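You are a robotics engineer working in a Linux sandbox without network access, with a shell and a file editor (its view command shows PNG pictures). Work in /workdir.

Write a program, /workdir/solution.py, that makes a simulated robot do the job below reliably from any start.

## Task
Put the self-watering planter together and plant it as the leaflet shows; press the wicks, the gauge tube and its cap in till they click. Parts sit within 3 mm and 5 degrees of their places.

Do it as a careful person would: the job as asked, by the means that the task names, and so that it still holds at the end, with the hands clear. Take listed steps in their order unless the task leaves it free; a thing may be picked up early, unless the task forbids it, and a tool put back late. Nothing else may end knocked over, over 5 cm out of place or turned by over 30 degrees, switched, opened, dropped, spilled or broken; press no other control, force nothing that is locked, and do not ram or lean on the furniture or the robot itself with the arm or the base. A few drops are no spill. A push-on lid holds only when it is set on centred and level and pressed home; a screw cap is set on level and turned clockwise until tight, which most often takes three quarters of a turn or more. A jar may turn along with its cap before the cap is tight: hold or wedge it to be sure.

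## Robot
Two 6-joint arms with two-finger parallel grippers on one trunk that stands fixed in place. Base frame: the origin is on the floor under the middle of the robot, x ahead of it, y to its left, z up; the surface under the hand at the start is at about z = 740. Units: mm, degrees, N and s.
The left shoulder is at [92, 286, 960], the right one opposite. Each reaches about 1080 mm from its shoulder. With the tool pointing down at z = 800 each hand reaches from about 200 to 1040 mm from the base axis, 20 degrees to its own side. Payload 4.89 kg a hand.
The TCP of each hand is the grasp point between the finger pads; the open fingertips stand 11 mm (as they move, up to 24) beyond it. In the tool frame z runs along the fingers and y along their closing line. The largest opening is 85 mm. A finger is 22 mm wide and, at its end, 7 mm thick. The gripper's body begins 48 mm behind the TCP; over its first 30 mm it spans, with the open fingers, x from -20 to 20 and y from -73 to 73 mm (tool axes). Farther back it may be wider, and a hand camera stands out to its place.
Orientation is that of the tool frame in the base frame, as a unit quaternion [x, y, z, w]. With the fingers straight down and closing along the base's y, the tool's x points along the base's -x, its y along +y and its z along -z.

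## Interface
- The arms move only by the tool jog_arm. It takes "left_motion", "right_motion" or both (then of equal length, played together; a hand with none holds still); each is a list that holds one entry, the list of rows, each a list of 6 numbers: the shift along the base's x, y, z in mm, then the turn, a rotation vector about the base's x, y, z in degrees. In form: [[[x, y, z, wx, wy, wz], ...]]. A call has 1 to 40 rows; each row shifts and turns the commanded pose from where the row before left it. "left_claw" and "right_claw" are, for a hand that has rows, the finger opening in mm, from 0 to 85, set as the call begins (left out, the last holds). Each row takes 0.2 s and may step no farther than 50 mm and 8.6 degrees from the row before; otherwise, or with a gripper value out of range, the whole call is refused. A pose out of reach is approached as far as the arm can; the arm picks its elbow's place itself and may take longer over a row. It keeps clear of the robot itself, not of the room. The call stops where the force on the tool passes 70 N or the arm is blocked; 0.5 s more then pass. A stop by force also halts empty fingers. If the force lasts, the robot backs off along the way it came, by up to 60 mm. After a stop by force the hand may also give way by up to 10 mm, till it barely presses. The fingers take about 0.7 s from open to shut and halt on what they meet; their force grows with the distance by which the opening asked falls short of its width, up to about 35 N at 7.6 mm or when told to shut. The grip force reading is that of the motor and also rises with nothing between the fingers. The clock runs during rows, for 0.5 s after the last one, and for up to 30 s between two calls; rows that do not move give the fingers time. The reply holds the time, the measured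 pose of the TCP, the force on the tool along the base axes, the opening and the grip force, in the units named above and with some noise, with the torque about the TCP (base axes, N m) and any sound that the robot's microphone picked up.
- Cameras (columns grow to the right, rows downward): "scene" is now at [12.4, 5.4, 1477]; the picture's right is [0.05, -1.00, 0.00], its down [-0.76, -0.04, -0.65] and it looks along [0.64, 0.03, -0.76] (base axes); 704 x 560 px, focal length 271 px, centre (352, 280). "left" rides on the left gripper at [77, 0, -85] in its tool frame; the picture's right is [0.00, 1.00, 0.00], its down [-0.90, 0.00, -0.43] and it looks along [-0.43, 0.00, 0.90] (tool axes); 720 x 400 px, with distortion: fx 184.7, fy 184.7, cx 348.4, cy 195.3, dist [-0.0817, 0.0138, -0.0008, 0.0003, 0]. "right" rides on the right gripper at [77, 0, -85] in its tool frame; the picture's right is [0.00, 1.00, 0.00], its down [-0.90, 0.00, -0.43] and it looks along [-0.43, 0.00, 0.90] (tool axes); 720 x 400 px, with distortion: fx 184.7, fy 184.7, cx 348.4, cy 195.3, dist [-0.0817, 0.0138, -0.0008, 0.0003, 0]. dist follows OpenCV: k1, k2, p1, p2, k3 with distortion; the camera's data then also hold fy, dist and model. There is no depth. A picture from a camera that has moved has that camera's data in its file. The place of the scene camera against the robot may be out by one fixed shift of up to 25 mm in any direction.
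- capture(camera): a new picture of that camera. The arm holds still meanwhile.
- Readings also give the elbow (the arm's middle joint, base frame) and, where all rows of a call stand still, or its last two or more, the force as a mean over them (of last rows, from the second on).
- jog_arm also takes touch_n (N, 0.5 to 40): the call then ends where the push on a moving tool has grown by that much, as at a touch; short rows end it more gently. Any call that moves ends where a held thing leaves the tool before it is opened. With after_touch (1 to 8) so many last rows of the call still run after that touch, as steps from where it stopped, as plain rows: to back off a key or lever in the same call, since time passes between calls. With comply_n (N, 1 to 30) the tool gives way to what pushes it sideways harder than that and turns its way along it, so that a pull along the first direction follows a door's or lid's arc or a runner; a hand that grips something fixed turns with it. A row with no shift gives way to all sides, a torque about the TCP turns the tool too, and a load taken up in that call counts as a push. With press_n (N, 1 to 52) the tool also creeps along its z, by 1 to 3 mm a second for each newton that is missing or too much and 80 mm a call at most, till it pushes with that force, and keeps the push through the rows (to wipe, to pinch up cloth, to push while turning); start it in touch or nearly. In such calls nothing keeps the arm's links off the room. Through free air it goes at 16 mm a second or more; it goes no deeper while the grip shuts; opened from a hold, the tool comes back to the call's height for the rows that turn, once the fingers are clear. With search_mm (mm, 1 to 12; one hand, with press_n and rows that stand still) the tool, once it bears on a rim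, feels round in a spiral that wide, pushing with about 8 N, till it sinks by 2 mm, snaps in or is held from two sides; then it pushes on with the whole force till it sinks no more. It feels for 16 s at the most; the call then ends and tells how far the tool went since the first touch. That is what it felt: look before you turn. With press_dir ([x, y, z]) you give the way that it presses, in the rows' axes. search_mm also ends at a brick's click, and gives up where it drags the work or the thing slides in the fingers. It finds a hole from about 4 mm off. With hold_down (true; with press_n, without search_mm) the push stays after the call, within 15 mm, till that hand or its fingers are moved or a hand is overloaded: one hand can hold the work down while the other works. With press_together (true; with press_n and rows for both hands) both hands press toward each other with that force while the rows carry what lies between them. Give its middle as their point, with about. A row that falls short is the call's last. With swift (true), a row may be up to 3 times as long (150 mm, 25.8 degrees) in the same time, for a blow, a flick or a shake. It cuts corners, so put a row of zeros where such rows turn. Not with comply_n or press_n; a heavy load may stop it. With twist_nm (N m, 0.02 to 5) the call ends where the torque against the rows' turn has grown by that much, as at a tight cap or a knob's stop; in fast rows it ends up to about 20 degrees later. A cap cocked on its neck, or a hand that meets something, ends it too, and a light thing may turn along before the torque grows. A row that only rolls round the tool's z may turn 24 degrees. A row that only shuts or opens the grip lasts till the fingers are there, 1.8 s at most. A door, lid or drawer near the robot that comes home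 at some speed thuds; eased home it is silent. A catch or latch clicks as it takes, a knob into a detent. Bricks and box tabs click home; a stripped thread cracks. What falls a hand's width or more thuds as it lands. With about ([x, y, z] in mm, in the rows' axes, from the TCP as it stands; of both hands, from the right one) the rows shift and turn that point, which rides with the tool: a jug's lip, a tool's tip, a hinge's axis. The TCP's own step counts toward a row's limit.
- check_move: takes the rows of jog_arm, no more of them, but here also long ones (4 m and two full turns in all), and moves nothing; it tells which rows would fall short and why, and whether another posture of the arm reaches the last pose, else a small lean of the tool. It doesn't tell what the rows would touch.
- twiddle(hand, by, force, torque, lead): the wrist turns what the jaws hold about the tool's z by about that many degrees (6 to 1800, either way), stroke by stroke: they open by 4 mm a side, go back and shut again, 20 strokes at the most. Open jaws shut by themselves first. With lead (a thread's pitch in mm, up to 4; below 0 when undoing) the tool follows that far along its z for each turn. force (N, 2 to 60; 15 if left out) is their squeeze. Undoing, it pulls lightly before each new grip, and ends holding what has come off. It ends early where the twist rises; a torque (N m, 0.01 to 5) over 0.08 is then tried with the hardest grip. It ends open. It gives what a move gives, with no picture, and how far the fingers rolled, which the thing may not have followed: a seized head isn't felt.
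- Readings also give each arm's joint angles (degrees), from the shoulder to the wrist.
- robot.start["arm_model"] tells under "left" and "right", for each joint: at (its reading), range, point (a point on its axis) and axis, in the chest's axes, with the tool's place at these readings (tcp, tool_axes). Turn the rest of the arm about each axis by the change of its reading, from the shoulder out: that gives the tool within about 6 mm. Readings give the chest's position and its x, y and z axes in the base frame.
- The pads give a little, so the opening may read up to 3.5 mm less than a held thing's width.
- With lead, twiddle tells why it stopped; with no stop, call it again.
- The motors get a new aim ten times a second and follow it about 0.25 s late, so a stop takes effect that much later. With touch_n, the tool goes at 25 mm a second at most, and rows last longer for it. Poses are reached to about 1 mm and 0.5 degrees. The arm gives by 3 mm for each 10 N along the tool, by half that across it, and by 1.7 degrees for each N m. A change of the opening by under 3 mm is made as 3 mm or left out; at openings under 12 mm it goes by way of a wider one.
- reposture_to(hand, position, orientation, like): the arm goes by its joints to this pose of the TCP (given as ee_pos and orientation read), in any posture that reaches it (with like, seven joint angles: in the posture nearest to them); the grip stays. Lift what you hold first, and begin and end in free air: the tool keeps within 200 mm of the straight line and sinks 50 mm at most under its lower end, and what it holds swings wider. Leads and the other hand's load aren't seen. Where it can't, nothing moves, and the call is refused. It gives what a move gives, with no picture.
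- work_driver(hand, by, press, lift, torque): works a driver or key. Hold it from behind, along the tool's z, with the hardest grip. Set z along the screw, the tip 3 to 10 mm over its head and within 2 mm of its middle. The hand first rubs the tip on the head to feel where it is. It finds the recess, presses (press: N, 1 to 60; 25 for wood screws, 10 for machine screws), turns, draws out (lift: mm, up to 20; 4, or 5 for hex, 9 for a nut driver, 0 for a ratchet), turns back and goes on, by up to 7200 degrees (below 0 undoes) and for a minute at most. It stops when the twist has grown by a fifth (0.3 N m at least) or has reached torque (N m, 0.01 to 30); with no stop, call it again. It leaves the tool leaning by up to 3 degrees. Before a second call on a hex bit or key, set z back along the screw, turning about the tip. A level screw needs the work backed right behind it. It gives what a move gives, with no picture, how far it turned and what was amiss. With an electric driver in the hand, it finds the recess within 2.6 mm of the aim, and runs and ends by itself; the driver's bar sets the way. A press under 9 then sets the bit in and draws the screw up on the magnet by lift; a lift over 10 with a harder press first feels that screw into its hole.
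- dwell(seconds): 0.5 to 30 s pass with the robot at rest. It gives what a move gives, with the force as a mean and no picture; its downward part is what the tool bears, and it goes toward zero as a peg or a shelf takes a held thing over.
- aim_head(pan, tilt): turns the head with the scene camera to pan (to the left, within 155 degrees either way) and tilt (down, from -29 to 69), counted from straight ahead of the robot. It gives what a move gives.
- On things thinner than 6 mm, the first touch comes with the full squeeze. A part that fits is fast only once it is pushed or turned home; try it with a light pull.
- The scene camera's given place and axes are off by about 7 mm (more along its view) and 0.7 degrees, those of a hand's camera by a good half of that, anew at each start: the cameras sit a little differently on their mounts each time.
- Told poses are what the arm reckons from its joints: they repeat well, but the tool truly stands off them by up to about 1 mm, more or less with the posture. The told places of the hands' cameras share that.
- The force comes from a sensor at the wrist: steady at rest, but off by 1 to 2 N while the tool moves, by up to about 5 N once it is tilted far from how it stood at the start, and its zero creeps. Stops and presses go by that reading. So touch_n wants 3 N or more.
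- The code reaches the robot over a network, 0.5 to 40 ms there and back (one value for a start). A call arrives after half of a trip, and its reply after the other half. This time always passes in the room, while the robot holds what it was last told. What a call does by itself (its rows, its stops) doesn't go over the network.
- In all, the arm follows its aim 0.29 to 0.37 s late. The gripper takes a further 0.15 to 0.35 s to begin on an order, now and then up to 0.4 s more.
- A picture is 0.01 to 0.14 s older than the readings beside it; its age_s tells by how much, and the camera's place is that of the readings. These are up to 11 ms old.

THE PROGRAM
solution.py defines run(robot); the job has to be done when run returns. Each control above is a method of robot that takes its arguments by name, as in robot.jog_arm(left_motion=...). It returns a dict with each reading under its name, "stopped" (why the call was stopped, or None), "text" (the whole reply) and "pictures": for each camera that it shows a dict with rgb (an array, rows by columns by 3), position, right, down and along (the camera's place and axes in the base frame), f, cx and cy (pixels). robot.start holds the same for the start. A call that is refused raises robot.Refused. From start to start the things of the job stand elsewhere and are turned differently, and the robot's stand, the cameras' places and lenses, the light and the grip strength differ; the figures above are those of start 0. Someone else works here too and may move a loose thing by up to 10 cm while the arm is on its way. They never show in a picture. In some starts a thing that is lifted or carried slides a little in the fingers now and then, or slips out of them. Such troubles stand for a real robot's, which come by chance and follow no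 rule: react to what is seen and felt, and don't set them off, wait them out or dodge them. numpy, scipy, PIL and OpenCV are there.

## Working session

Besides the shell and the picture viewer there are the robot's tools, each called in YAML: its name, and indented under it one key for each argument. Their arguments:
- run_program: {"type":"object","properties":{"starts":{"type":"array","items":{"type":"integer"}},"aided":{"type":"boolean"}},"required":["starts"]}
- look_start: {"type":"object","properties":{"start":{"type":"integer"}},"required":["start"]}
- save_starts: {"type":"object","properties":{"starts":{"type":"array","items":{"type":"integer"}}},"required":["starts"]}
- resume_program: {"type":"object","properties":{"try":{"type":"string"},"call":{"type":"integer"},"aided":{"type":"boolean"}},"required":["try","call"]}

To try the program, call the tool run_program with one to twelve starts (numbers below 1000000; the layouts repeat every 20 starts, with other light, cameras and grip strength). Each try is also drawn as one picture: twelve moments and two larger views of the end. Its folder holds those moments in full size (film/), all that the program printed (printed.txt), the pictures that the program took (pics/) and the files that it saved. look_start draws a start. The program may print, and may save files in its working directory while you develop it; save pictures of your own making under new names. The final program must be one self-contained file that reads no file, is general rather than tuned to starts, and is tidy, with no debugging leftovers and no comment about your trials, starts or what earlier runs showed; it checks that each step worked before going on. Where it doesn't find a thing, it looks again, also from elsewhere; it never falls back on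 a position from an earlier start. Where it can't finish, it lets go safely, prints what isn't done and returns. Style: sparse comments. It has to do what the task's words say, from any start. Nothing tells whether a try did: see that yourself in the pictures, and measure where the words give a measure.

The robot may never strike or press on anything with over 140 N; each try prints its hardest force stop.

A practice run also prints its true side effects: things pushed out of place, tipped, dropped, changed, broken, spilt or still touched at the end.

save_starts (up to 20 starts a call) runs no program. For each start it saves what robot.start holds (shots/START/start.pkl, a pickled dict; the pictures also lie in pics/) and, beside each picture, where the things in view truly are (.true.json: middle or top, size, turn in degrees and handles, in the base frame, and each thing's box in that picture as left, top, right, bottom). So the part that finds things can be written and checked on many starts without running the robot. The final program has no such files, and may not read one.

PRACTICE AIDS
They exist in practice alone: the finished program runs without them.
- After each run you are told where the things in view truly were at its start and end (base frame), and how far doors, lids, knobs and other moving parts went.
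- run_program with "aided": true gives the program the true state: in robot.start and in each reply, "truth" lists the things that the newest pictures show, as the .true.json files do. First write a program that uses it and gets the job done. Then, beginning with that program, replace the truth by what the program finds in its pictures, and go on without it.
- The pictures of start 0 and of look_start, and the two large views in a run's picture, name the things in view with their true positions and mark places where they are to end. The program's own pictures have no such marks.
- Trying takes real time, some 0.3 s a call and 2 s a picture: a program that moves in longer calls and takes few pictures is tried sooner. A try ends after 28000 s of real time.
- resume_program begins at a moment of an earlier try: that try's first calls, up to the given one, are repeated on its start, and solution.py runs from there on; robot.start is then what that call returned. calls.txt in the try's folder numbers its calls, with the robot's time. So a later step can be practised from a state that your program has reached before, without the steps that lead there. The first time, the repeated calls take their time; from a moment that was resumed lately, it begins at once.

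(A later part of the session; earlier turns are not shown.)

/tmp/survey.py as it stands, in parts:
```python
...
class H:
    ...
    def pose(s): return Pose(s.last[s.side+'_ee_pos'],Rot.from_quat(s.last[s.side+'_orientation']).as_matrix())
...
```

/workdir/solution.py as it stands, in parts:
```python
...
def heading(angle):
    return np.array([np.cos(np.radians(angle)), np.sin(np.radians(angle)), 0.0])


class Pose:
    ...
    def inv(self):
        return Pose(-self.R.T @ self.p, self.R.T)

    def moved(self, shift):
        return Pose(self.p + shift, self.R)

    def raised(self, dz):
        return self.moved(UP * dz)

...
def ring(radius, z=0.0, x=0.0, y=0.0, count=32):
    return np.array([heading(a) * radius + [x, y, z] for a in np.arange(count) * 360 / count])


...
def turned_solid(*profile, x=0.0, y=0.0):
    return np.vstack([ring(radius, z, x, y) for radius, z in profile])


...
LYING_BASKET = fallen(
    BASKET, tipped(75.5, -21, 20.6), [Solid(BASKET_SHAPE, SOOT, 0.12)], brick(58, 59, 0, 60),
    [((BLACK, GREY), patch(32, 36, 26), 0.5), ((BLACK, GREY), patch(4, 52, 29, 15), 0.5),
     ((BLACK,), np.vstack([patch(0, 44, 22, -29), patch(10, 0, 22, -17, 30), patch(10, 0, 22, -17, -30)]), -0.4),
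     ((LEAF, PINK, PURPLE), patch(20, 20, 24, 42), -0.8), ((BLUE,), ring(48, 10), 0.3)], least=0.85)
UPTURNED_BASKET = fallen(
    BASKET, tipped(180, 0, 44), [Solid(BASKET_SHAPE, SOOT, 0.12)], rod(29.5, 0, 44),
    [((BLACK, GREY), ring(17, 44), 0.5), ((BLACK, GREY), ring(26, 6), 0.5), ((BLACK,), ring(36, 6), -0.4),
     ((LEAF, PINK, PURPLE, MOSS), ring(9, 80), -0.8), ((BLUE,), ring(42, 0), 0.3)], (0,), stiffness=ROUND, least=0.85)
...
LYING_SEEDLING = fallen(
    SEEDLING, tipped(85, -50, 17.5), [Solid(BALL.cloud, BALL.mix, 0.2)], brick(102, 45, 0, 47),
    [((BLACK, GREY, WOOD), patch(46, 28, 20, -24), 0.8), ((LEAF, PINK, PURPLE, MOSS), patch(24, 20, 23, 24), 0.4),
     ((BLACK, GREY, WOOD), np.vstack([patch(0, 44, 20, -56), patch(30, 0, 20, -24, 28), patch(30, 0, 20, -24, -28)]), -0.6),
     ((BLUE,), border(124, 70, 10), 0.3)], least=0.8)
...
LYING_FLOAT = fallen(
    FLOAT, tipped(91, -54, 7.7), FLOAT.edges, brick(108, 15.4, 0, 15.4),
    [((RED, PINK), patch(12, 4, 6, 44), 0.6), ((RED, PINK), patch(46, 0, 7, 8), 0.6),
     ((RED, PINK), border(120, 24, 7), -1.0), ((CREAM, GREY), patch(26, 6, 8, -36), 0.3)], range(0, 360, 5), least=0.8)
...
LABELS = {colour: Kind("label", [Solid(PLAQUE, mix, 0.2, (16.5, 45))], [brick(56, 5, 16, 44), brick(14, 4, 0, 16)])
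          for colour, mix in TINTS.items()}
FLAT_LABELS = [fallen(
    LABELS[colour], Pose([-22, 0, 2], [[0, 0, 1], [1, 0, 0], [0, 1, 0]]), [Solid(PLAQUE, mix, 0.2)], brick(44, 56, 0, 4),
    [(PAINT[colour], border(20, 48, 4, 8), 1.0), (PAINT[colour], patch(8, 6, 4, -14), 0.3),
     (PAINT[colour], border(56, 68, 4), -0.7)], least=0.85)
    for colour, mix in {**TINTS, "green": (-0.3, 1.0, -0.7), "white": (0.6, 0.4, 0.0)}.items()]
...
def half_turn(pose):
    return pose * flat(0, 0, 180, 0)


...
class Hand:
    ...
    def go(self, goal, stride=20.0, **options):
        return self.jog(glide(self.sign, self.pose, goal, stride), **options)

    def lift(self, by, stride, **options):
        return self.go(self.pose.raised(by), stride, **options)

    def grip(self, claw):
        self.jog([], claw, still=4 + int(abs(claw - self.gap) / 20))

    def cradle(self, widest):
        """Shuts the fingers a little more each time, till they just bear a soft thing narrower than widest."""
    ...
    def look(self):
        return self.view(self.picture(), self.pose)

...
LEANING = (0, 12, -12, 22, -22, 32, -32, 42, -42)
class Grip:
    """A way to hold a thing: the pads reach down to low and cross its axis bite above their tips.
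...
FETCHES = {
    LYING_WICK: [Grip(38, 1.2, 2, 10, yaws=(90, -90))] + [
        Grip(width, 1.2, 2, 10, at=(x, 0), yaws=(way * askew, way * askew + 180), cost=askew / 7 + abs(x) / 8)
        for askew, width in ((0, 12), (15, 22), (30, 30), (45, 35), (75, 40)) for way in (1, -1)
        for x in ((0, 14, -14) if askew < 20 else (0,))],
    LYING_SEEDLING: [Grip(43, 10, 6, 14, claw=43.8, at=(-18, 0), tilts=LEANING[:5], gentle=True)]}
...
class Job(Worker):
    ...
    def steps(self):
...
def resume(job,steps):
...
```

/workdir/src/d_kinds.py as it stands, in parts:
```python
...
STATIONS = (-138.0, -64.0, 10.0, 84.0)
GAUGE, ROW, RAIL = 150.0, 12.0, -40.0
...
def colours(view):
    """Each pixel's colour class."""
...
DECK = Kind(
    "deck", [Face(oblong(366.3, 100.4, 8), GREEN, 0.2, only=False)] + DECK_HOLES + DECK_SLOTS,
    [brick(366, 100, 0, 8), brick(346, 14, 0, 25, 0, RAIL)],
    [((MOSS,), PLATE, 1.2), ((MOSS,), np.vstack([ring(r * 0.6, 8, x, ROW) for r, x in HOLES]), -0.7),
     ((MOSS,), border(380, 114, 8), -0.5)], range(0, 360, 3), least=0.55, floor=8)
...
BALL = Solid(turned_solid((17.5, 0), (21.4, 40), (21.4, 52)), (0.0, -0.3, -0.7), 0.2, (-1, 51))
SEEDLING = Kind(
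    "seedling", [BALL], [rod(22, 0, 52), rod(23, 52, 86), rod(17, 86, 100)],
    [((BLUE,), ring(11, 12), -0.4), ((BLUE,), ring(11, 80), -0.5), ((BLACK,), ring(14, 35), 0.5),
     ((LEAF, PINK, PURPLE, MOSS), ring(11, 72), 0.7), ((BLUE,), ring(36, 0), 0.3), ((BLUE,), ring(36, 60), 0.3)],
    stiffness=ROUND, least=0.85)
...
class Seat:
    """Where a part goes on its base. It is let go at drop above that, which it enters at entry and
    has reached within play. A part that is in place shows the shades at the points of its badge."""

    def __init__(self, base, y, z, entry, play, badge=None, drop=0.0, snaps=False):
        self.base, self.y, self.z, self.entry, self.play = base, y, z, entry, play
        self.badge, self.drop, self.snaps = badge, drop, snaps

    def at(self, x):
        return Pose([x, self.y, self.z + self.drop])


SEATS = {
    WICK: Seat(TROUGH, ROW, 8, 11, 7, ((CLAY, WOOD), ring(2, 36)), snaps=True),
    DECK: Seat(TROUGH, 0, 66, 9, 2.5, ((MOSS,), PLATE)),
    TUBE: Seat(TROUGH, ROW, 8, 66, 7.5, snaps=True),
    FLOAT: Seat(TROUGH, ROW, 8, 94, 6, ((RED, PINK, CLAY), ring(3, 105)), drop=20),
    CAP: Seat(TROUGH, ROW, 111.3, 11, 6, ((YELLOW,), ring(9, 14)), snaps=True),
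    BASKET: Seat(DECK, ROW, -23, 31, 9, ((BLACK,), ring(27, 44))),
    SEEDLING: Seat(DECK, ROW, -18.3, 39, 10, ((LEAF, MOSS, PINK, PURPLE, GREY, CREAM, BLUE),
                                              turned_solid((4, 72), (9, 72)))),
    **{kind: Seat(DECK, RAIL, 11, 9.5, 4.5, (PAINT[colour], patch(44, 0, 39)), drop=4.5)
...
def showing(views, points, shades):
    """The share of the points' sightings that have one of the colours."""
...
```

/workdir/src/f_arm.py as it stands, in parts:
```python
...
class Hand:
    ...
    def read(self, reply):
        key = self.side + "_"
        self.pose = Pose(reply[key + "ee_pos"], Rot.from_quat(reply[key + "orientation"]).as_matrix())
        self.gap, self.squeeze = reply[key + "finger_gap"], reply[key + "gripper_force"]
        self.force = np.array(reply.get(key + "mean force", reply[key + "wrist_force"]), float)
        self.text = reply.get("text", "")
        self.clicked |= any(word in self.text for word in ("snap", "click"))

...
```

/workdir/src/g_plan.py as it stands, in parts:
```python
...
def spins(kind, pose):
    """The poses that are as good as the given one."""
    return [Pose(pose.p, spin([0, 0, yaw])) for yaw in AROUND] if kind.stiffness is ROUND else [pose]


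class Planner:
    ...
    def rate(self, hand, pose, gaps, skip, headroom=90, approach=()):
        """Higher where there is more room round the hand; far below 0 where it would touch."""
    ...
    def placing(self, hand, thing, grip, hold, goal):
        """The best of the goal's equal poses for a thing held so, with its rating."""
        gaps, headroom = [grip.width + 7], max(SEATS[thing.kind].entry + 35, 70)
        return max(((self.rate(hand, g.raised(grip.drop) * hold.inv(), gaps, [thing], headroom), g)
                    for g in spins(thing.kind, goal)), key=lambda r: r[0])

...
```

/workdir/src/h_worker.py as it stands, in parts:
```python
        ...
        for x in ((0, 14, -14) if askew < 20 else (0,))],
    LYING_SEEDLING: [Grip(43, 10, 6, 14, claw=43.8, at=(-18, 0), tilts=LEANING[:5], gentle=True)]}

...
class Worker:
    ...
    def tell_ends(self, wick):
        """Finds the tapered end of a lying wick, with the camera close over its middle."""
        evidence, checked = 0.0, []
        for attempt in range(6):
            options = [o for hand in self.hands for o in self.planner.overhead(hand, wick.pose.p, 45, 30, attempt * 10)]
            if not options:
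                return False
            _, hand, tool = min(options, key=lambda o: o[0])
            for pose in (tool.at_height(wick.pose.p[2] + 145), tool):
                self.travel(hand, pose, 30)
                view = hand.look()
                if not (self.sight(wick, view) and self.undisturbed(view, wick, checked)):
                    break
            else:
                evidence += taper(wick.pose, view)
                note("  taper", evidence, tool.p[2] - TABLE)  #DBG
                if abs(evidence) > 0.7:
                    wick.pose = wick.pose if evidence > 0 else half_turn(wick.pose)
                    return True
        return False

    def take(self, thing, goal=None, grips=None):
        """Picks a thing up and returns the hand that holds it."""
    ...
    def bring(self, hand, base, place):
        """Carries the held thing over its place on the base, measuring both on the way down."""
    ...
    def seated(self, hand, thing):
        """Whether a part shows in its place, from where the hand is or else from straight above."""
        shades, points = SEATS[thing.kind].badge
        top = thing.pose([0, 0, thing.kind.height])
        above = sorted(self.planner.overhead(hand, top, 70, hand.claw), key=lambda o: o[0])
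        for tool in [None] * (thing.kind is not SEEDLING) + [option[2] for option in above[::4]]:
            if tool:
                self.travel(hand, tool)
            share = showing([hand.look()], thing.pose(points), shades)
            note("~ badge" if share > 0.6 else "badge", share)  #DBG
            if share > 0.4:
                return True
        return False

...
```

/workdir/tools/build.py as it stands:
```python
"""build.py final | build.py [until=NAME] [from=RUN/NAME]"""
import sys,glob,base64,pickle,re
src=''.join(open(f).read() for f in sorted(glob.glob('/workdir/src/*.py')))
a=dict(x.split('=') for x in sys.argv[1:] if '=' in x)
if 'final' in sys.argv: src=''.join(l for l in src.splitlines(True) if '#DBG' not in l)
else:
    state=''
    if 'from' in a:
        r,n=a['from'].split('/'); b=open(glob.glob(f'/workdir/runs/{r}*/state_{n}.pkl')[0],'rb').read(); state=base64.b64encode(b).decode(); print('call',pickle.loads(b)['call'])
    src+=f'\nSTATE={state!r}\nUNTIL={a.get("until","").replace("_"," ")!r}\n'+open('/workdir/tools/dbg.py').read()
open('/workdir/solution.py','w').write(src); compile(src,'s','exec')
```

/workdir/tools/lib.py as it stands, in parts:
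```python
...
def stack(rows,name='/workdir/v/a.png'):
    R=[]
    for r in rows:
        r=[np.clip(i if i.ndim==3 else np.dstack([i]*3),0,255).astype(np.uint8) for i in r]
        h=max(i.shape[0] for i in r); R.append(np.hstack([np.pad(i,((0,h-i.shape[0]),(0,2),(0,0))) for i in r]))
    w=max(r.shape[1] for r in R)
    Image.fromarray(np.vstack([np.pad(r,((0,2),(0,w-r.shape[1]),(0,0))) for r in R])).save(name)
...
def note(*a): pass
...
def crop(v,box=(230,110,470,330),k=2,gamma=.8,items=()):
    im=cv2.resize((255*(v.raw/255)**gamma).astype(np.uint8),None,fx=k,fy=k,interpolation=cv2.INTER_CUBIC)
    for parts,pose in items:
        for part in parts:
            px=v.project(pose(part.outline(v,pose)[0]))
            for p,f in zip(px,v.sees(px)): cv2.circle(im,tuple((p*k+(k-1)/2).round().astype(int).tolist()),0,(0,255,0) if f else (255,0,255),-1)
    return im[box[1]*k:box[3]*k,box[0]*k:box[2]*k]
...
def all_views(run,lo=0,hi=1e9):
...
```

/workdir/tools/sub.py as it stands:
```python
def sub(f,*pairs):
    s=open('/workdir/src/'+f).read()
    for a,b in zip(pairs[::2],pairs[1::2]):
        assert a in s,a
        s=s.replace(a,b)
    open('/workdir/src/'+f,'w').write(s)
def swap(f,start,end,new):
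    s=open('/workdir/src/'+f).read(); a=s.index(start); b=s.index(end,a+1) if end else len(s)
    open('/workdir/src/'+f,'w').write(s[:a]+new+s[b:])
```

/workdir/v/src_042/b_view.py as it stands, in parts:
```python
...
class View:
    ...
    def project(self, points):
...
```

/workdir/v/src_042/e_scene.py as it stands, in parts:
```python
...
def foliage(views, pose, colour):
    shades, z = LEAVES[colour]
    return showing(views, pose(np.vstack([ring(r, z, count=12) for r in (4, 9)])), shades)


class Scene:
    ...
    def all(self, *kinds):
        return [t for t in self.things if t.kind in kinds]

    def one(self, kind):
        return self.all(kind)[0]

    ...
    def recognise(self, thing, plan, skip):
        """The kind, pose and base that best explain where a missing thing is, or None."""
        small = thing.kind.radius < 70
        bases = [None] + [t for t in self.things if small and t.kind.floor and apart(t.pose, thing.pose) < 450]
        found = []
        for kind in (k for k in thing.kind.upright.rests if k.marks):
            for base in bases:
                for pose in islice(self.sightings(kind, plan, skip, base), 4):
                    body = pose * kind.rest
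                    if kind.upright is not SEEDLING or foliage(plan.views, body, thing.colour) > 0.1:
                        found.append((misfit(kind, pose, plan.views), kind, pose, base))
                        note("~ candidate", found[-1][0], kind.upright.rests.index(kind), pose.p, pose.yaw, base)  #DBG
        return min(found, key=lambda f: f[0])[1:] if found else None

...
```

```bash
cd /workdir; N=30 python tools/odd.py 047; python tools/acc.py 046 047
```

```text
# 047_start8 calls 742 snap 15 22 11 Trouble: the white seedling is not in its place.
Trouble: the white seedling is not to be found.
Not done: white seedling, green label, pink label, purple label
   [wick 4] 209 found again wick 1 None [552.5 426.1 740] [551 425 740] -1.50
   213 take wick [552.3 426.4 740] left score 13.01 yaw [0 0 0] 103.59
   [green seedling] 455 cradle 41.80 42.30 1.80
   [pink seedling] 478 take pink seedling [583.8 -186.1 740] right score 0.23 yaw [0 -45 0] 0.00
   507 cradle 42.30 42.30 0.50
   [purple seedling] 603 cradle 41.55 42.00 1.36
   [white seedling] 626 take white seedling [750.7 -361.6 740] right score 0.06 yaw [0 -45 0] 0.00
   657 cradle 42.05 42.00 0.72
   698 badge 0.33
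   700 badge 0.16
   702 badge 0.09
   702 TROUBLE the white seedling is not in its place
   738 TROUBLE the white seedling is not to be found
046_start19  | gr 1.6 inb 1.0 b 1.6 t0 | pi 2.6 inb 0.9 b 1.8 t0 | pu 3.1 inb 2.1 b 1.1 t0 | wh 2.5 inb 0.6 b 2.1 t0
/047_start8  | gr 0.5 inb 0.0 b 0.5 t0 | pi 1.4 inb 0.7 b 1.6 t0 | pu 0.9 inb 1.2 b 1.6 t0 | wh 1.8 inb 1.2 b 1.2 t0
```

```bash
cd /workdir; export OMP_NUM_THREADS=1; cat > /tmp/t7.py <<'E'
exec(open('/workdir/tools/lib.py').read())
PAL=np.array([(128,0,128),(90,140,220),(240,230,200),(150,150,150),(110,140,90),(170,120,60),(220,110,50),(255,0,0),(255,255,0),(0,0,0),(0,220,0),(255,100,170),(150,60,220)],np.uint8)
r1=[];r2=[]
for run,lo,hi in(('047',696,700),('042',617,619),('044',694,696),('046',640,675)):
  for v in all_views(run,lo,hi):
    t=[t for t in v.things if t.kind is SEEDLING and t.colour=='white'][0]
    if v.name or np.linalg.norm(v.lens.p[:2]-t.pose.p[:2])>8: continue
    c=v.project(t.pose([0,0,72])).astype(int); b=(c[0]-50,c[1]-50,c[0]+50,c[1]+50)
    r1.append(crop(v,b,2,items=[([BALL],t.pose)])); r2.append(cv2.resize(PAL[colours(v)[b[1]:b[3],b[0]:b[2]]],None,fx=2,fy=2,interpolation=0)); print(run,v.n,v.lens.p-t.pose.p)
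stack([r1,r2])
E
python /tmp/t7.py
```

```text
047 698 [  0.    -0.71 262.56]
047 700 [  1.5  -0.9 262. ]
042 619 [ -0.09  -0.51 258.88]
044 696 [ -0.15  -1.08 256.39]
046 652 [ -0.3   -0.87 248.57]
```

View /workdir/v/a.png

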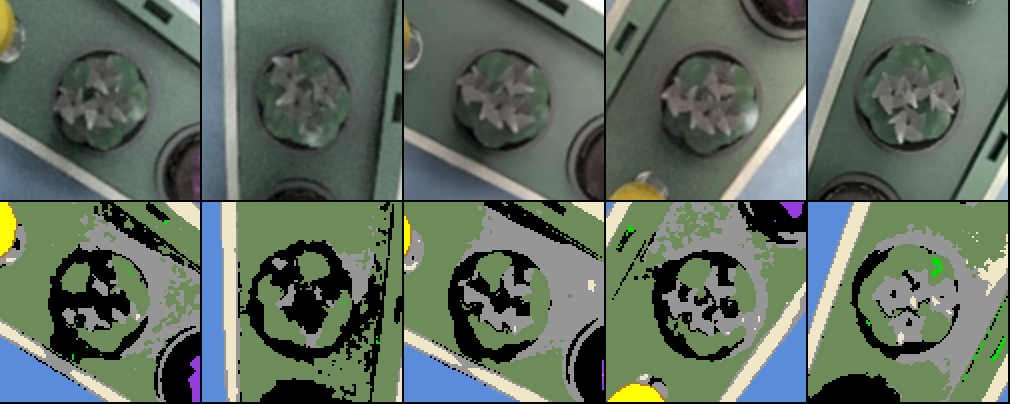

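```bash
cd /workdir; export OMP_NUM_THREADS=1; cat > /tmp/e.py <<'E'
exec(open('/workdir/tools/sub.py').read())
sub('d_kinds.py','''    SEEDLING: Seat(DECK, ROW, -18.3, 39, 10, ((LEAF, MOSS, PINK, PURPLE, GREY, CREAM, BLUE),
                                              turned_solid((4, 72), (9, 72)))),''','''    SEEDLING: Seat(DECK, ROW, -18.3, 39, 10, ((LEAF, MOSS, PINK, PURPLE), ring(7, 72), ring(18, 62))),''',
 'shows the shades at the points of its badge.','shows its badge: shades, on one of the sets of points.')
sub('h_worker.py','shades, points = SEATS[thing.kind].badge','shades, *spots = SEATS[thing.kind].badge',
 '            share = showing([hand.look()], thing.pose(points), shades)\n','            view = hand.look()\n            share = max(showing([view], thing.pose(points), shades) for points in spots)\n')
sub('e_scene.py','''                    body = pose * kind.rest
                    if kind.upright is not SEEDLING or foliage(plan.views, body, thing.colour) > 0.1:''','''                    coloured = kind.upright is SEEDLING and thing.colour != "white"
                    if not coloured or foliage(plan.views, pose * kind.rest, thing.colour) > 0.1:''')
E
python /tmp/e.py; cat > /tmp/t7.py <<'E'
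exec(open('/workdir/tools/lib.py').read())
sh,*spots=SEATS[SEEDLING].badge
for run in('047','042','044','045','046','035_start10','035_start14'):
  s=''
  for v in all_views(run,380):
    for t in v.things:
      if v.name or not(t.on and t.on.kind is DECK) or np.linalg.norm(v.lens.p[:2]-t.pose.p[:2])>8: continue
      if t.kind is SEEDLING:
        s+=f' {t.colour[:2]} '+'/'.join('%.2f'%showing([v],t.pose(p),sh) for p in spots)
        if t.colour=='pink': s+=' (empty '+'/'.join('%.2f'%showing([v],t.pose(p+[74,0,0]),sh) for p in spots)+')'
  print(run,s)
E
python /tmp/t7.py; python tools/build.py from=043_start12/green_seedling; cat >> solution.py <<'E'
def run(robot):
    job=Job(robot); resume(job,job.steps()); S=job.scene; deck=S.one(DECK)
    t=[t for t in S.all(SEEDLING) if t.colour=='green'][0]; place=SEATS[SEEDLING].at(STATIONS[0])
    hand=job.take(t,deck.pose*place); goal=job.bring(hand,deck,place); manner=hand.manner
    for k,(a,r,drop) in enumerate([(0,4.5,13),(90,4.5,13),(180,4.5,13),(270,4.5,13),(45,3,13),(225,3,13),(0,0,15),(0,0,15),(0,0,15)]):
        tool=goal*hand.hold.inv()
        hand.go(tool.raised(30),5); hand.go(tool.raised(drop).moved(heading(a)*r),2,still=3); at=(hand.pose*hand.hold).p-goal.p
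        hand.load=None; hand.grip(hand.gap+11); hand.lift(50,15,still=3)
        v=hand.look(); T=VIEWS[-1]['truth']; T=T['things'] if isinstance(T,dict) else T
        q=[q for q in T if q['name'].startswith('green sh')][0]; b=min((q for q in T if 'basket' in q['name']),key=lambda q:np.linalg.norm(q['centre'][:2]-goal.p[:2]))
        note('PLAY',a,r,at,'seedling',np.array(q['centre'])-goal.p,q['tilt'],'basket',np.array(b['centre'])-goal.p,q['size'])
        now=Pose(np.r_[q['centre'][:2],goal.p[2]],goal.R); tool=now*manner.tool()
        hand.go(tool.raised(50),5,claw=56); hand.go(tool,4,touch_n=6); hold=hand.pose.inv()*now
        if not hand.cradle(43.8): note('no grip'); return
        hand.load,hand.hold=t,hold
    hand.load=None
E
```

```text
047  gr 1.00/0.88 pi 0.84/0.94 (empty 0.00/0.00) pu 1.00/0.59 wh 0.03/0.72 wh 0.06/0.69 wh 0.03/0.75
042  wh 0.03/0.72
044  gr 1.00/0.94 pi 0.91/0.78 (empty 0.00/0.00) pu 1.00/0.59 wh 0.09/0.66
045  pi 0.88/0.88 (empty 0.00/0.00) pu 1.00/0.59 wh 0.00/0.69
046  gr 1.00/0.97 pi 0.81/0.87 (empty 0.78/0.76) pu 1.00/0.56 wh 0.22/0.75
035_start10 
035_start14  pu 1.00/0.59
call 386
```

resume_program:
  try: "043_start12"
  call: 386
  aided: true

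```text
start 12: the program ran to its end; ended at 1348 s after 413 calls; force stops 0; side effects: sw plant0 is still touched; picture: runs/048_start12/film.png
truly, at the start (base frame, mm): stoneware trough middle [461.0, 96.0, 777.0], turned -27.0 degrees; planter deck middle [737.0, 35.0, 752.0], turned -91.0 degrees; gauge float middle [725.0, 345.0, 799.0], turned 180.0 degrees; mesh basket middle [550.0, 282.0, 762.0], turned 180.0 degrees; green shamrock seedling middle [934.0, -280.0, 790.0], turned 82.0 degrees; green plant label middle [728.0, -330.0, 769.0], turned -90.0 degrees; mesh basket middle [562.0, 363.0, 762.0], turned 173.0 degrees; pink cyclamen seedling middle [510.0, -179.0, 792.0], turned -7.0 degrees; pink plant label middle [772.0, -330.0, 769.0], turned -90.0 degrees; mesh basket middle [461.0, 345.0, 762.0], turned -23.0 degrees; purple shamrock seedling middle [401.0, -230.0, 790.0], turned 151.0 degrees; purple plant label middle [772.0, -250.0, 769.0], turned -90.0 degrees; mesh basket middle [655.0, 362.0, 762.0], turned -179.0 degrees; white cyclamen seedling middle [566.0, -256.0, 792.0], turned -24.0 degrees; white plant label middle [728.0, -250.0, 769.0], turned -90.0 degrees; clay wick middle [775.0, 420.0, 764.0], turned 180.0 degrees
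truly, at the end (base frame, mm): stoneware trough middle [461.0, 96.0, 777.0], turned -27.0 degrees; planter deck middle [461.0, 96.0, 818.0], turned -27.0 degrees; gauge float middle [600.0, 38.0, 802.0], turned 143.0 degrees; mesh basket middle [542.0, 68.0, 805.0], turned 105.0 degrees; green shamrock seedling middle [346.0, 170.0, 844.0], turned 130.0 degrees; mesh basket middle [476.0, 102.0, 805.0], turned -121.0 degrees; pink cyclamen seedling middle [510.0, -179.0, 792.0], turned -7.0 degrees; mesh basket middle [344.0, 170.0, 805.0], turned -3.0 degrees; purple shamrock seedling middle [401.0, -230.0, 790.0], turned 151.0 degrees; purple plant label middle [772.0, -250.0, 769.0], turned -90.0 degrees; mesh basket middle [411.0, 136.0, 805.0], turned 96.0 degrees; white cyclamen seedling middle [566.0, -256.0, 792.0], turned -24.0 degrees; white plant label middle [728.0, -250.0, 769.0], turned -90.0 degrees; clay wick middle [410.0, 136.0, 767.0], turned 61.0 degrees; clay wick middle [541.0, 68.0, 767.0], turned 87.0 degrees; clay wick middle [476.0, 102.0, 767.0], turned 63.0 degrees
```

```bash
cd /workdir; grep 'PLAY\|no grip' runs/048*/log.txt | cut -c1-160
```

```text
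454 PLAY 0 4.50 [4.0 -0.4 12.7] seedling [1.5 -1.9 49.3] 0 basket [1.5 -0.9 17.3] [43.0, 43.0, 100.0]
496 PLAY 90 4.50 [0.0 4.9 12.1] seedling [1.5 -2.9 49.3] 0 basket [1.5 -0.9 17.3] [43.0, 43.0, 100.0]
530 PLAY 180 4.50 [-4.3 -0.7 12.9] seedling [0.5 -1.9 49.3] 0 basket [-0.5 0.1 17.3] [43.0, 43.0, 100.0]
562 PLAY 270 4.50 [-0.4 -4.7 13.4] seedling [-0.5 1.1 49.3] 0 basket [1.5 0.1 17.3] [43.0, 43.0, 100.0]
618 PLAY 45 3 [2.8 2.3 12.7] seedling [-1.5 -1.9 49.3] 0 basket [-0.5 -0.9 17.3] [43.0, 43.0, 100.0]
650 PLAY 225 3 [-2.0 -2.5 13.6] seedling [-0.5 -1.9 49.3] 0 basket [-0.5 -0.9 17.3] [43.0, 43.0, 100.0]
695 PLAY 0 0 [-0.3 0.1 14.8] seedling [0.5 0.1 49.3] 0 basket [-0.5 -0.9 17.3] [43.0, 43.0, 100.0]
737 PLAY 0 0 [0.3 -0.2 15.6] seedling [0.5 -0.9 49.3] 0 basket [-0.5 -0.9 17.3] [43.0, 43.0, 100.0]
767 PLAY 0 0 [-0.0 -0.1 14.4] seedling [1.5 -0.9 49.3] 0 basket [0.5 -0.9 17.3] [43.0, 43.0, 100.0]
```

```bash
cd /workdir
python tools/build.py from=043_start12/green_seedling until=pink_label; echo 'inject([("green seedling",0.45,0),("white seedling",0.3,1),("green label",0.3,0),("pink label",0.5,1)])' >> solution.py
```

```text
call 386
```

resume_program:
  try: "043_start12"
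  call: 386
  aided: true

```text
start 12: the program ran to its end; ended at 1655 s after 594 calls; force stops 0; side effects: none; picture: runs/049_start12/film.png
truly, at the start (base frame, mm): stoneware trough middle [461.0, 96.0, 777.0], turned -27.0 degrees; planter deck middle [737.0, 35.0, 752.0], turned -91.0 degrees; gauge float middle [725.0, 345.0, 799.0], turned 180.0 degrees; mesh basket middle [550.0, 282.0, 762.0], turned 180.0 degrees; green shamrock seedling middle [934.0, -280.0, 790.0], turned 82.0 degrees; green plant label middle [728.0, -330.0, 769.0], turned -90.0 degrees; mesh basket middle [562.0, 363.0, 762.0], turned 173.0 degrees; pink cyclamen seedling middle [510.0, -179.0, 792.0], turned -7.0 degrees; pink plant label middle [772.0, -330.0, 769.0], turned -90.0 degrees; mesh basket middle [461.0, 345.0, 762.0], turned -23.0 degrees; purple shamrock seedling middle [401.0, -230.0, 790.0], turned 151.0 degrees; purple plant label middle [772.0, -250.0, 769.0], turned -90.0 degrees; mesh basket middle [655.0, 362.0, 762.0], turned -179.0 degrees; white cyclamen seedling middle [566.0, -256.0, 792.0], turned -24.0 degrees; white plant label middle [728.0, -250.0, 769.0], turned -90.0 degrees; clay wick middle [775.0, 420.0, 764.0], turned 180.0 degrees
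truly, at the end (base frame, mm): stoneware trough middle [461.0, 96.0, 777.0], turned -27.0 degrees; planter deck middle [461.0, 96.0, 818.0], turned -27.0 degrees; mesh basket middle [541.0, 68.0, 805.0], turned 105.0 degrees; green shamrock seedling middle [344.0, 171.0, 837.0], turned -176.0 degrees; green plant label middle [558.0, 230.0, 762.0], turned 180.0 degrees; mesh basket middle [476.0, 102.0, 805.0], turned -121.0 degrees; pink cyclamen seedling middle [410.0, 139.0, 839.0], turned 109.0 degrees; pink plant label middle [772.0, -330.0, 769.0], turned -90.0 degrees; mesh basket middle [345.0, 170.0, 805.0], turned -8.0 degrees; purple shamrock seedling middle [475.0, 102.0, 837.0], turned 150.0 degrees; purple plant label middle [772.0, -250.0, 769.0], turned -90.0 degrees; mesh basket middle [410.0, 137.0, 805.0], turned 96.0 degrees; white cyclamen seedling middle [540.0, 67.0, 839.0], turned -110.0 degrees; white plant label middle [728.0, -250.0, 769.0], turned -90.0 degrees; gauge tube middle [600.0, 38.0, 806.0], turned 135.0 degrees; gauge cap middle [600.0, 38.0, 860.0], turned 150.0 degrees
Trouble: injected.
Trouble: injected.
Trouble: injected.
Trouble: no free way for the left hand.
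Trouble: no free way for the left hand.
Trouble: no free way for the left hand.
Trouble: no free way for the left hand.
Not done: green label, pink label
```

```bash
cd /workdir; N=50 python tools/odd.py 049 | cut -c1-140
```

```text
# 049_start12 calls 980 snap  Trouble: injected.
Trouble: injected.
Trouble: injected.
Trouble: no free way for the left hand.
Trouble: no free way for the left hand.
Trouble: no free way fo
   [green seedling] 416 cradle 42.30 42.30 0.98
   431 ! None heard: thud
   432 INJECT green seedling [678.6 -105.7 931.1]
   432 TROUBLE injected
   438 found again green seedling 1 None [603.1 -92 740] [678.6 -105.7 931.1] 152.47
   438 take green seedling [603.1 -92 740] right score 8.88 yaw [1.1 12 0] -5.16
   473 cradle 41.55 41.70 1.08
   489 found again green seedling 1 None [647.7 -144.9 740] [647 -145 740] 0.33
   489 take green seedling [647.7 -144.9 740] left score 5.61 yaw [6.6 -24.1 0] -164.67
   525 cradle 41.55 41.70 0.94
   544 found again green seedling 0 None [557.6 229.2 740] [557 230 740] 60.00
   544 take green seedling [557.6 229.2 740] left score 11.78 yaw [0 0 0] 0.00
   577 cradle 42.30 42.80 0.48
   [pink seedling] 638 take pink seedling [509.3 -178 740] right score -0.16 yaw [-31.8 -31.8 0] -45.00
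   680 cradle 41.80 42.00 1.24
   [purple seedling] 738 cradle 42.30 42.30 0.82
   [white seedling] 770 take white seedling [565.1 -254.8 740] right score -1.05 yaw [-11.6 -43.5 0] -15.00
   809 cradle 41.55 42.00 0.96
   813 ! None heard: thud
   814 INJECT white seedling [561.4 -167 850.5]
   814 TROUBLE injected
   822 found again white seedling 1 None [540.5 -237.8 740] [561.4 -167 850.5] -99.87
   822 take white seedling [540.5 -237.8 740] right score 6.80 yaw [25 -0.9 0] -92.13
   857 cradle 41.55 41.70 1.02
   875 found again white seedling 0 None [558.2 -204.1 740] [557 -205 740] -15.00
   875 take white seedling [558.2 -204.1 740] right score -1.06 yaw [-11.6 -43.5 0] -15.00
   912 cradle 41.80 42.00 1.14
   [green label] 941 ! None heard: thud
   942 INJECT green label [614.3 -195.5 854.1]
   942 TROUBLE injected
   950 found again green label 1 None [590.8 -198.7 740] [614.3 -195.5 854.1] -87.67
   950 take green label [590.8 -198.7 740] right score 13.86 yaw [0 0 0] 21.29
   960 T held green label [-0.6 1.9 0.6] tilt 45 yaw -0.09
   972 bring green label score -99.00 [-0.1 0.1 0] 152.39
   972 TROUBLE no free way for the left hand
   972 bring green label score -99.00 [-0.1 0.1 0] 152.39
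   972 TROUBLE no free way for the left hand
   972 bring green label score -99.00 [-0.1 0.1 0] 152.39
   972 TROUBLE no free way for the left hand
   972 bring green label score -99.00 [-0.1 0.1 0] 152.39
   972 TROUBLE no free way for the left hand
```

```bash
cd /workdir
cat > /tmp/e.py <<'E'
exec(open('/workdir/tools/sub.py').read())
sub('g_plan.py','''        return max(((self.rate(hand, g.raised(grip.drop) * hold.inv(), gaps, [thing], headroom), g)
                    for g in spins(thing.kind, goal)), key=lambda r: r[0])''','''        goals = [(0, g) for g in spins(thing.kind, goal)] + [(40, half_turn(goal))] * (thing.kind in LABELS.values())
        return max(((self.rate(hand, g.raised(grip.drop) * hold.inv(), gaps, [thing], headroom) - cost, g)
                    for cost, g in goals), key=lambda r: r[0])''',
'''for a thing held so, with its rating."""''','''for a thing held so, with its rating. A label reads from both sides."""''')
E
python /tmp/e.py; python tools/build.py from=049_start12/green_label; echo 'inject([("green label",0.3,0),("pink label",0.55,1),("purple label",0.15,0),("white label",0.95,0)])' >> solution.py
```

```text
call 931
```

resume_program:
  try: "049_start12"
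  call: 931
  aided: true

```text
start 12: the program ran to its end; ended at 1707 s after 86 calls; force stops 0; side effects: none; picture: runs/050_start12/film.png
truly, at the start (base frame, mm): stoneware trough middle [461.0, 96.0, 777.0], turned -27.0 degrees; planter deck middle [737.0, 35.0, 752.0], turned -91.0 degrees; gauge float middle [725.0, 345.0, 799.0], turned 180.0 degrees; mesh basket middle [550.0, 282.0, 762.0], turned 180.0 degrees; green shamrock seedling middle [934.0, -280.0, 790.0], turned 82.0 degrees; green plant label middle [728.0, -330.0, 769.0], turned -90.0 degrees; mesh basket middle [562.0, 363.0, 762.0], turned 173.0 degrees; pink cyclamen seedling middle [510.0, -179.0, 792.0], turned -7.0 degrees; pink plant label middle [772.0, -330.0, 769.0], turned -90.0 degrees; mesh basket middle [461.0, 345.0, 762.0], turned -23.0 degrees; purple shamrock seedling middle [401.0, -230.0, 790.0], turned 151.0 degrees; purple plant label middle [772.0, -250.0, 769.0], turned -90.0 degrees; mesh basket middle [655.0, 362.0, 762.0], turned -179.0 degrees; white cyclamen seedling middle [566.0, -256.0, 792.0], turned -24.0 degrees; white plant label middle [728.0, -250.0, 769.0], turned -90.0 degrees; clay wick middle [775.0, 420.0, 764.0], turned 180.0 degrees
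truly, at the end (base frame, mm): stoneware trough middle [461.0, 96.0, 777.0], turned -27.0 degrees; planter deck middle [461.0, 96.0, 818.0], turned -27.0 degrees; mesh basket middle [541.0, 68.0, 805.0], turned 105.0 degrees; green shamrock seedling middle [344.0, 171.0, 837.0], turned -176.0 degrees; green plant label middle [320.0, 125.0, 839.0], turned 153.0 degrees; mesh basket middle [476.0, 102.0, 805.0], turned -121.0 degrees; pink cyclamen seedling middle [410.0, 139.0, 839.0], turned 109.0 degrees; pink plant label middle [589.0, -82.0, 742.0], turned -55.0 degrees; mesh basket middle [345.0, 170.0, 805.0], turned -8.0 degrees; purple shamrock seedling middle [475.0, 102.0, 837.0], turned 150.0 degrees; purple plant label middle [772.0, -250.0, 769.0], turned -90.0 degrees; mesh basket middle [410.0, 137.0, 805.0], turned 96.0 degrees; white cyclamen seedling middle [540.0, 67.0, 839.0], turned -110.0 degrees; white plant label middle [728.0, -250.0, 769.0], turned -90.0 degrees; gauge tube middle [600.0, 38.0, 806.0], turned 135.0 degrees; gauge cap middle [600.0, 38.0, 860.0], turned 150.0 degrees
Trouble: injected.
Trouble: injected.
Trouble: no way to take the pink label.
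Trouble: no way to take the pink label.
Trouble: no way to take the pink label.
Trouble: no way to take the pink label.
Not done: pink label, purple label, white label
```

```bash
cd /workdir; N=50 python tools/odd.py 050 | cut -c1-140
```

```text
# 050_start12 calls 1017 snap  Trouble: injected.
Trouble: injected.
Trouble: no way to take the pink label.
Trouble: no way to take the pink label.
Trouble: no way to take the pink label.
Tr
   [green label] 941 ! None heard: thud
   942 INJECT green label [615 -195.3 854]
   942 TROUBLE injected
   950 found again green label 1 None [588.9 -203.2 740] [615 -195.3 854] -89.99
   950 take green label [588.9 -203.2 740] right score 13.89 yaw [0 0 0] 18.75
   972 bring green label score -28.82 [0.3 0.4 0] -27.54
   [pink label] 994 ! None heard: thud
   995 INJECT pink label [584.6 -111.2 871.4]
   995 TROUBLE injected
   1015 found again pink label 1 None [587.7 -82.7 740] [584.6 -111.2 871.4] 92.11
   1015 take pink label [587.7 -82.7 740] right score -48.58 yaw [0 0 0] 34.92
   1015 TROUBLE no way to take the pink label
   1015 take pink label [587.7 -82.7 740] right score -48.58 yaw [0 0 0] 34.92
   1015 TROUBLE no way to take the pink label
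   1015 take pink label [587.7 -82.7 740] right score -48.58 yaw [0 0 0] 34.92
   1015 TROUBLE no way to take the pink label
   1015 take pink label [587.7 -82.7 740] right score -48.58 yaw [0 0 0] 34.92
   1015 TROUBLE no way to take the pink label
```

```bash
cd /workdir; cat > /tmp/e.py <<'E'
exec(open('/workdir/tools/sub.py').read())
sub('h_worker.py','''    LYING_SEEDLING: [Grip(43, 10, 6, 14, claw=43.8, at=(-18, 0), tilts=LEANING[:5], gentle=True)]}''',
'''    LYING_FLOAT: [Grip(width, 1.5, 4, 10, at=(x, 0)) for width, x in ((15.4, -36), (4.6, 8), (11.4, 42))],
    LYING_BASKET: [Grip(52, 14, 9, 14, claw=47, at=(-11, 0))],
    UPTURNED_BASKET: [Grip(47, 30, 6, 14, claw=42)],
    LYING_SEEDLING: [Grip(43, 10, 6, 14, claw=43.8, at=(-18, 0), tilts=LEANING[:5], gentle=True)],
    **{kind: [Grip(56, 1.0, 2, 10, at=(8, 0)), Grip(44, 1.0, 2, 10, yaws=(90, -90))]
       + [Grip(28, 1.0, 2, 10, at=(8, y), yaws=(90, -90)) for y in (21, -21)] for kind in FLAT_LABELS}}''')
E
python /tmp/e.py; python tools/build.py from=050_start12/pink_label; echo 'inject([("pink label",0.55,1),("purple label",0.15,0),("white label",0.95,0)])' >> solution.py
```

```text
call 983
```

resume_program:
  try: "050_start12"
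  call: 983
  aided: true

```text
start 12: the program ran to its end; ended at 1930 s after 158 calls; force stops 0; side effects: none; picture: runs/051_start12/film.png
truly, at the start (base frame, mm): stoneware trough middle [461.0, 96.0, 777.0], turned -27.0 degrees; planter deck middle [737.0, 35.0, 752.0], turned -91.0 degrees; gauge float middle [725.0, 345.0, 799.0], turned 180.0 degrees; mesh basket middle [550.0, 282.0, 762.0], turned 180.0 degrees; green shamrock seedling middle [934.0, -280.0, 790.0], turned 82.0 degrees; green plant label middle [728.0, -330.0, 769.0], turned -90.0 degrees; mesh basket middle [562.0, 363.0, 762.0], turned 173.0 degrees; pink cyclamen seedling middle [510.0, -179.0, 792.0], turned -7.0 degrees; pink plant label middle [772.0, -330.0, 769.0], turned -90.0 degrees; mesh basket middle [461.0, 345.0, 762.0], turned -23.0 degrees; purple shamrock seedling middle [401.0, -230.0, 790.0], turned 151.0 degrees; purple plant label middle [772.0, -250.0, 769.0], turned -90.0 degrees; mesh basket middle [655.0, 362.0, 762.0], turned -179.0 degrees; white cyclamen seedling middle [566.0, -256.0, 792.0], turned -24.0 degrees; white plant label middle [728.0, -250.0, 769.0], turned -90.0 degrees; clay wick middle [775.0, 420.0, 764.0], turned 180.0 degrees
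truly, at the end (base frame, mm): stoneware trough middle [461.0, 96.0, 777.0], turned -27.0 degrees; planter deck middle [461.0, 96.0, 818.0], turned -27.0 degrees; gauge float middle [600.0, 38.0, 802.0], turned 143.0 degrees; mesh basket middle [541.0, 68.0, 805.0], turned 105.0 degrees; green shamrock seedling middle [344.0, 171.0, 837.0], turned -176.0 degrees; green plant label middle [593.0, -209.0, 742.0], turned -89.0 degrees; mesh basket middle [476.0, 102.0, 805.0], turned -121.0 degrees; pink cyclamen seedling middle [410.0, 139.0, 839.0], turned 109.0 degrees; pink plant label middle [386.0, 90.0, 839.0], turned 153.0 degrees; mesh basket middle [345.0, 170.0, 805.0], turned -8.0 degrees; purple shamrock seedling middle [475.0, 102.0, 837.0], turned 150.0 degrees; purple plant label middle [451.0, 57.0, 839.0], turned -27.0 degrees; mesh basket middle [410.0, 137.0, 805.0], turned 96.0 degrees; white cyclamen seedling middle [540.0, 67.0, 839.0], turned -110.0 degrees; white plant label middle [552.0, 2.0, 852.0], turned -33.0 degrees; gauge tube middle [600.0, 38.0, 806.0], turned 135.0 degrees
Trouble: injected.
Trouble: injected.
Trouble: injected.
Trouble: the white label is not to be found.
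Not done: white label
```

```bash
cd /workdir; N=50 python tools/odd.py 051 | cut -c1-140 | tail -n +4
```

```text
Trouble: the white label is not to be found.
Not done: white label
   [pink label] 986 T off green label [320.5 124.8 839] [272.5 -333.8 -97] tilt 90
   995 INJECT pink label [585.5 -111.5 871.1]
   995 TROUBLE injected
   1003 found again pink label 1 None [545.6 -101.9 740] [585.5 -111.5 871.1] -83.65
   1003 take pink label [545.6 -101.9 740] right score 13.78 yaw [0 0 0] 39.46
   1025 bring pink label score -29.00 [0.1 0.3 0] -27.29
   [purple label] 1048 INJECT purple label [733.3 -209.2 841.6]
   1048 TROUBLE injected
   1056 found again purple label 1 None [708.1 -105.3 740] [733.3 -209.2 841.6] 78.70
   1056 take purple label [708.1 -105.3 740] left score 13.18 yaw [0 0 0] -2.88
   [white label] 1101 INJECT white label [565.3 -6 899.5]
   1101 TROUBLE injected
   1137 TROUBLE the white label is not to be found
```

```bash
cd /workdir
python tools/build.py from=047_start8/float until=basket_3; echo 'inject([("float",0.35,0),("basket",0.2,0),("basket",0.5,1)])' >> solution.py
```

```text
call 300
```

resume_program:
  try: "047_start8"
  call: 300
  aided: true

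```text
start 8: the program ran to its end; ended at 998 s after 229 calls; force stops 0; side effects: none; picture: runs/052_start8/film.png
truly, at the start (base frame, mm): stoneware trough middle [702.0, 22.0, 777.0], turned -92.0 degrees; planter deck middle [835.0, 11.0, 752.0], turned -89.0 degrees; gauge float middle [820.0, 354.0, 799.0], turned 173.0 degrees; mesh basket middle [496.0, 293.0, 762.0], turned -128.0 degrees; green shamrock seedling middle [971.0, -243.0, 790.0], turned -157.0 degrees; green plant label middle [842.0, -327.0, 769.0], turned -92.0 degrees; mesh basket middle [495.0, 87.0, 762.0], turned -97.0 degrees; pink cyclamen seedling middle [583.0, -187.0, 792.0], turned -94.0 degrees; pink plant label middle [886.0, -329.0, 769.0], turned -92.0 degrees; mesh basket middle [710.0, 267.0, 762.0], turned 177.0 degrees; purple shamrock seedling middle [651.0, -299.0, 790.0], turned -80.0 degrees; purple plant label middle [889.0, -249.0, 769.0], turned -92.0 degrees; mesh basket middle [705.0, 355.0, 762.0], turned 93.0 degrees; white cyclamen seedling middle [751.0, -362.0, 792.0], turned -14.0 degrees; white plant label middle [845.0, -247.0, 769.0], turned -92.0 degrees; clay wick middle [878.0, 423.0, 764.0], turned 173.0 degrees
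truly, at the end (base frame, mm): stoneware trough middle [702.0, 22.0, 777.0], turned -92.0 degrees; planter deck middle [702.0, 21.0, 818.0], turned -92.0 degrees; mesh basket middle [514.0, 374.0, 766.0], turned -161.0 degrees; green shamrock seedling middle [971.0, -243.0, 790.0], turned -157.0 degrees; green plant label middle [842.0, -327.0, 769.0], turned -92.0 degrees; mesh basket middle [719.0, 159.0, 805.0], turned -81.0 degrees; pink cyclamen seedling middle [583.0, -187.0, 792.0], turned -94.0 degrees; pink plant label middle [886.0, -329.0, 769.0], turned -92.0 degrees; mesh basket middle [717.0, 84.0, 805.0], turned 88.0 degrees; purple shamrock seedling middle [651.0, -299.0, 790.0], turned -80.0 degrees; purple plant label middle [889.0, -249.0, 769.0], turned -92.0 degrees; mesh basket middle [705.0, 364.0, 766.0], turned 31.0 degrees; white cyclamen seedling middle [751.0, -362.0, 792.0], turned -14.0 degrees; white plant label middle [845.0, -247.0, 769.0], turned -92.0 degrees; gauge tube middle [708.0, -129.0, 806.0], turned 129.0 degrees; gauge cap middle [708.0, -129.0, 860.0], turned 144.0 degrees
Trouble: injected.
Trouble: injected.
Trouble: injected.
Trouble: the basket slipped out of the fingers.
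Trouble: the basket slipped out of the fingers.
Trouble: the basket slipped out of the fingers.
Trouble: the basket slipped out of the fingers.
Trouble: the basket slipped out of the fingers.
Not done: basket 3
```

```bash
cd /workdir; N=50 python tools/odd.py 052 | cut -c1-140 | grep -v ^Trouble
```

```text
# 052_start8 calls 529 snap 11 Trouble: injected.
   [float] 310 ! None heard: thud
   311 INJECT float [786.9 211.7 855.7]
   311 TROUBLE injected
   317 found again float 0 None [786.7 211.7 740] [786.9 211.7 855.7] 8.86
   317 take float [786.7 211.7 740] left score 13.93 yaw [0 0 0] 0.00
   [basket 1] 374 ! None heard: thud
   375 INJECT basket [710.9 326.9 833.8]
   375 TROUBLE injected
   383 found again basket 1 None [710.3 377.9 740] [710.9 326.9 833.8] 93.97
   383 take basket [495.7 293.3 740] left score 13.95 yaw [0 0 0] 0.00
   394 INJECT basket [623.6 226.9 858]
   394 TROUBLE injected
   402 found again basket 2 None [516.1 383.7 740] [623.6 226.9 858] 7.34
   402 take basket [494.8 87.3 740] left score 13.92 yaw [0 0 0] -30.00
   404 T off basket [516.1 383.7 762] [-2.1 -9.7 4] tilt 75
   [basket 3] 447 TROUBLE the basket slipped out of the fingers
   455 found again basket 1 None [702.8 383.8 740] [710 377.3 759.6] 0.98
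   455 take basket [702.8 383.8 740] left score 9.51 yaw [14 0.6 0] -87.37
   462 TROUBLE the basket slipped out of the fingers
   470 found again basket 1 None [705.6 386.4 740] [703.1 383.1 759.7] 138.71
   470 take basket [705.6 386.4 740] left score 10.09 yaw [-10.9 8.8 0] 51.18
   472 T off basket [705.4 386.2 766.1] [-1.4 -8.2 -0.1] tilt 75
   474 see basket q 0.23 by [-0.1 0.1 0] 0.03
   480 found again basket 1 None [704 377.8 740] [705.4 386.3 740] -142.67
   480 take basket [704 377.8 740] left score 9.53 yaw [14 -0.4 0] 88.55
   487 TROUBLE the basket slipped out of the fingers
   495 found again basket 0 None [703.1 380.2 740] [704.1 377.9 760.6] -88.82
   495 take basket [703.1 380.2 740] left score 9.46 yaw [0 0 0] 15.00
   497 T off basket [703.1 380.2 762] [0.9 -4.2 4] tilt 75
   497 see basket q 0.22 by [0 -0.8 0] 0.00
   503 found again basket 1 None [704.6 376 740] [703.1 380.2 740] 73.51
   503 take basket [704.6 376 740] left score 9.53 yaw [14 -0.4 0] 88.51
   510 TROUBLE the basket slipped out of the fingers
   518 found again basket 1 None [705.4 371 740] [704.1 375.7 760.6] -4.71
   518 take basket [705.4 371 740] left score 9.58 yaw [13.9 -1.5 0] 83.97
   525 TROUBLE the basket slipped out of the fingers
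```

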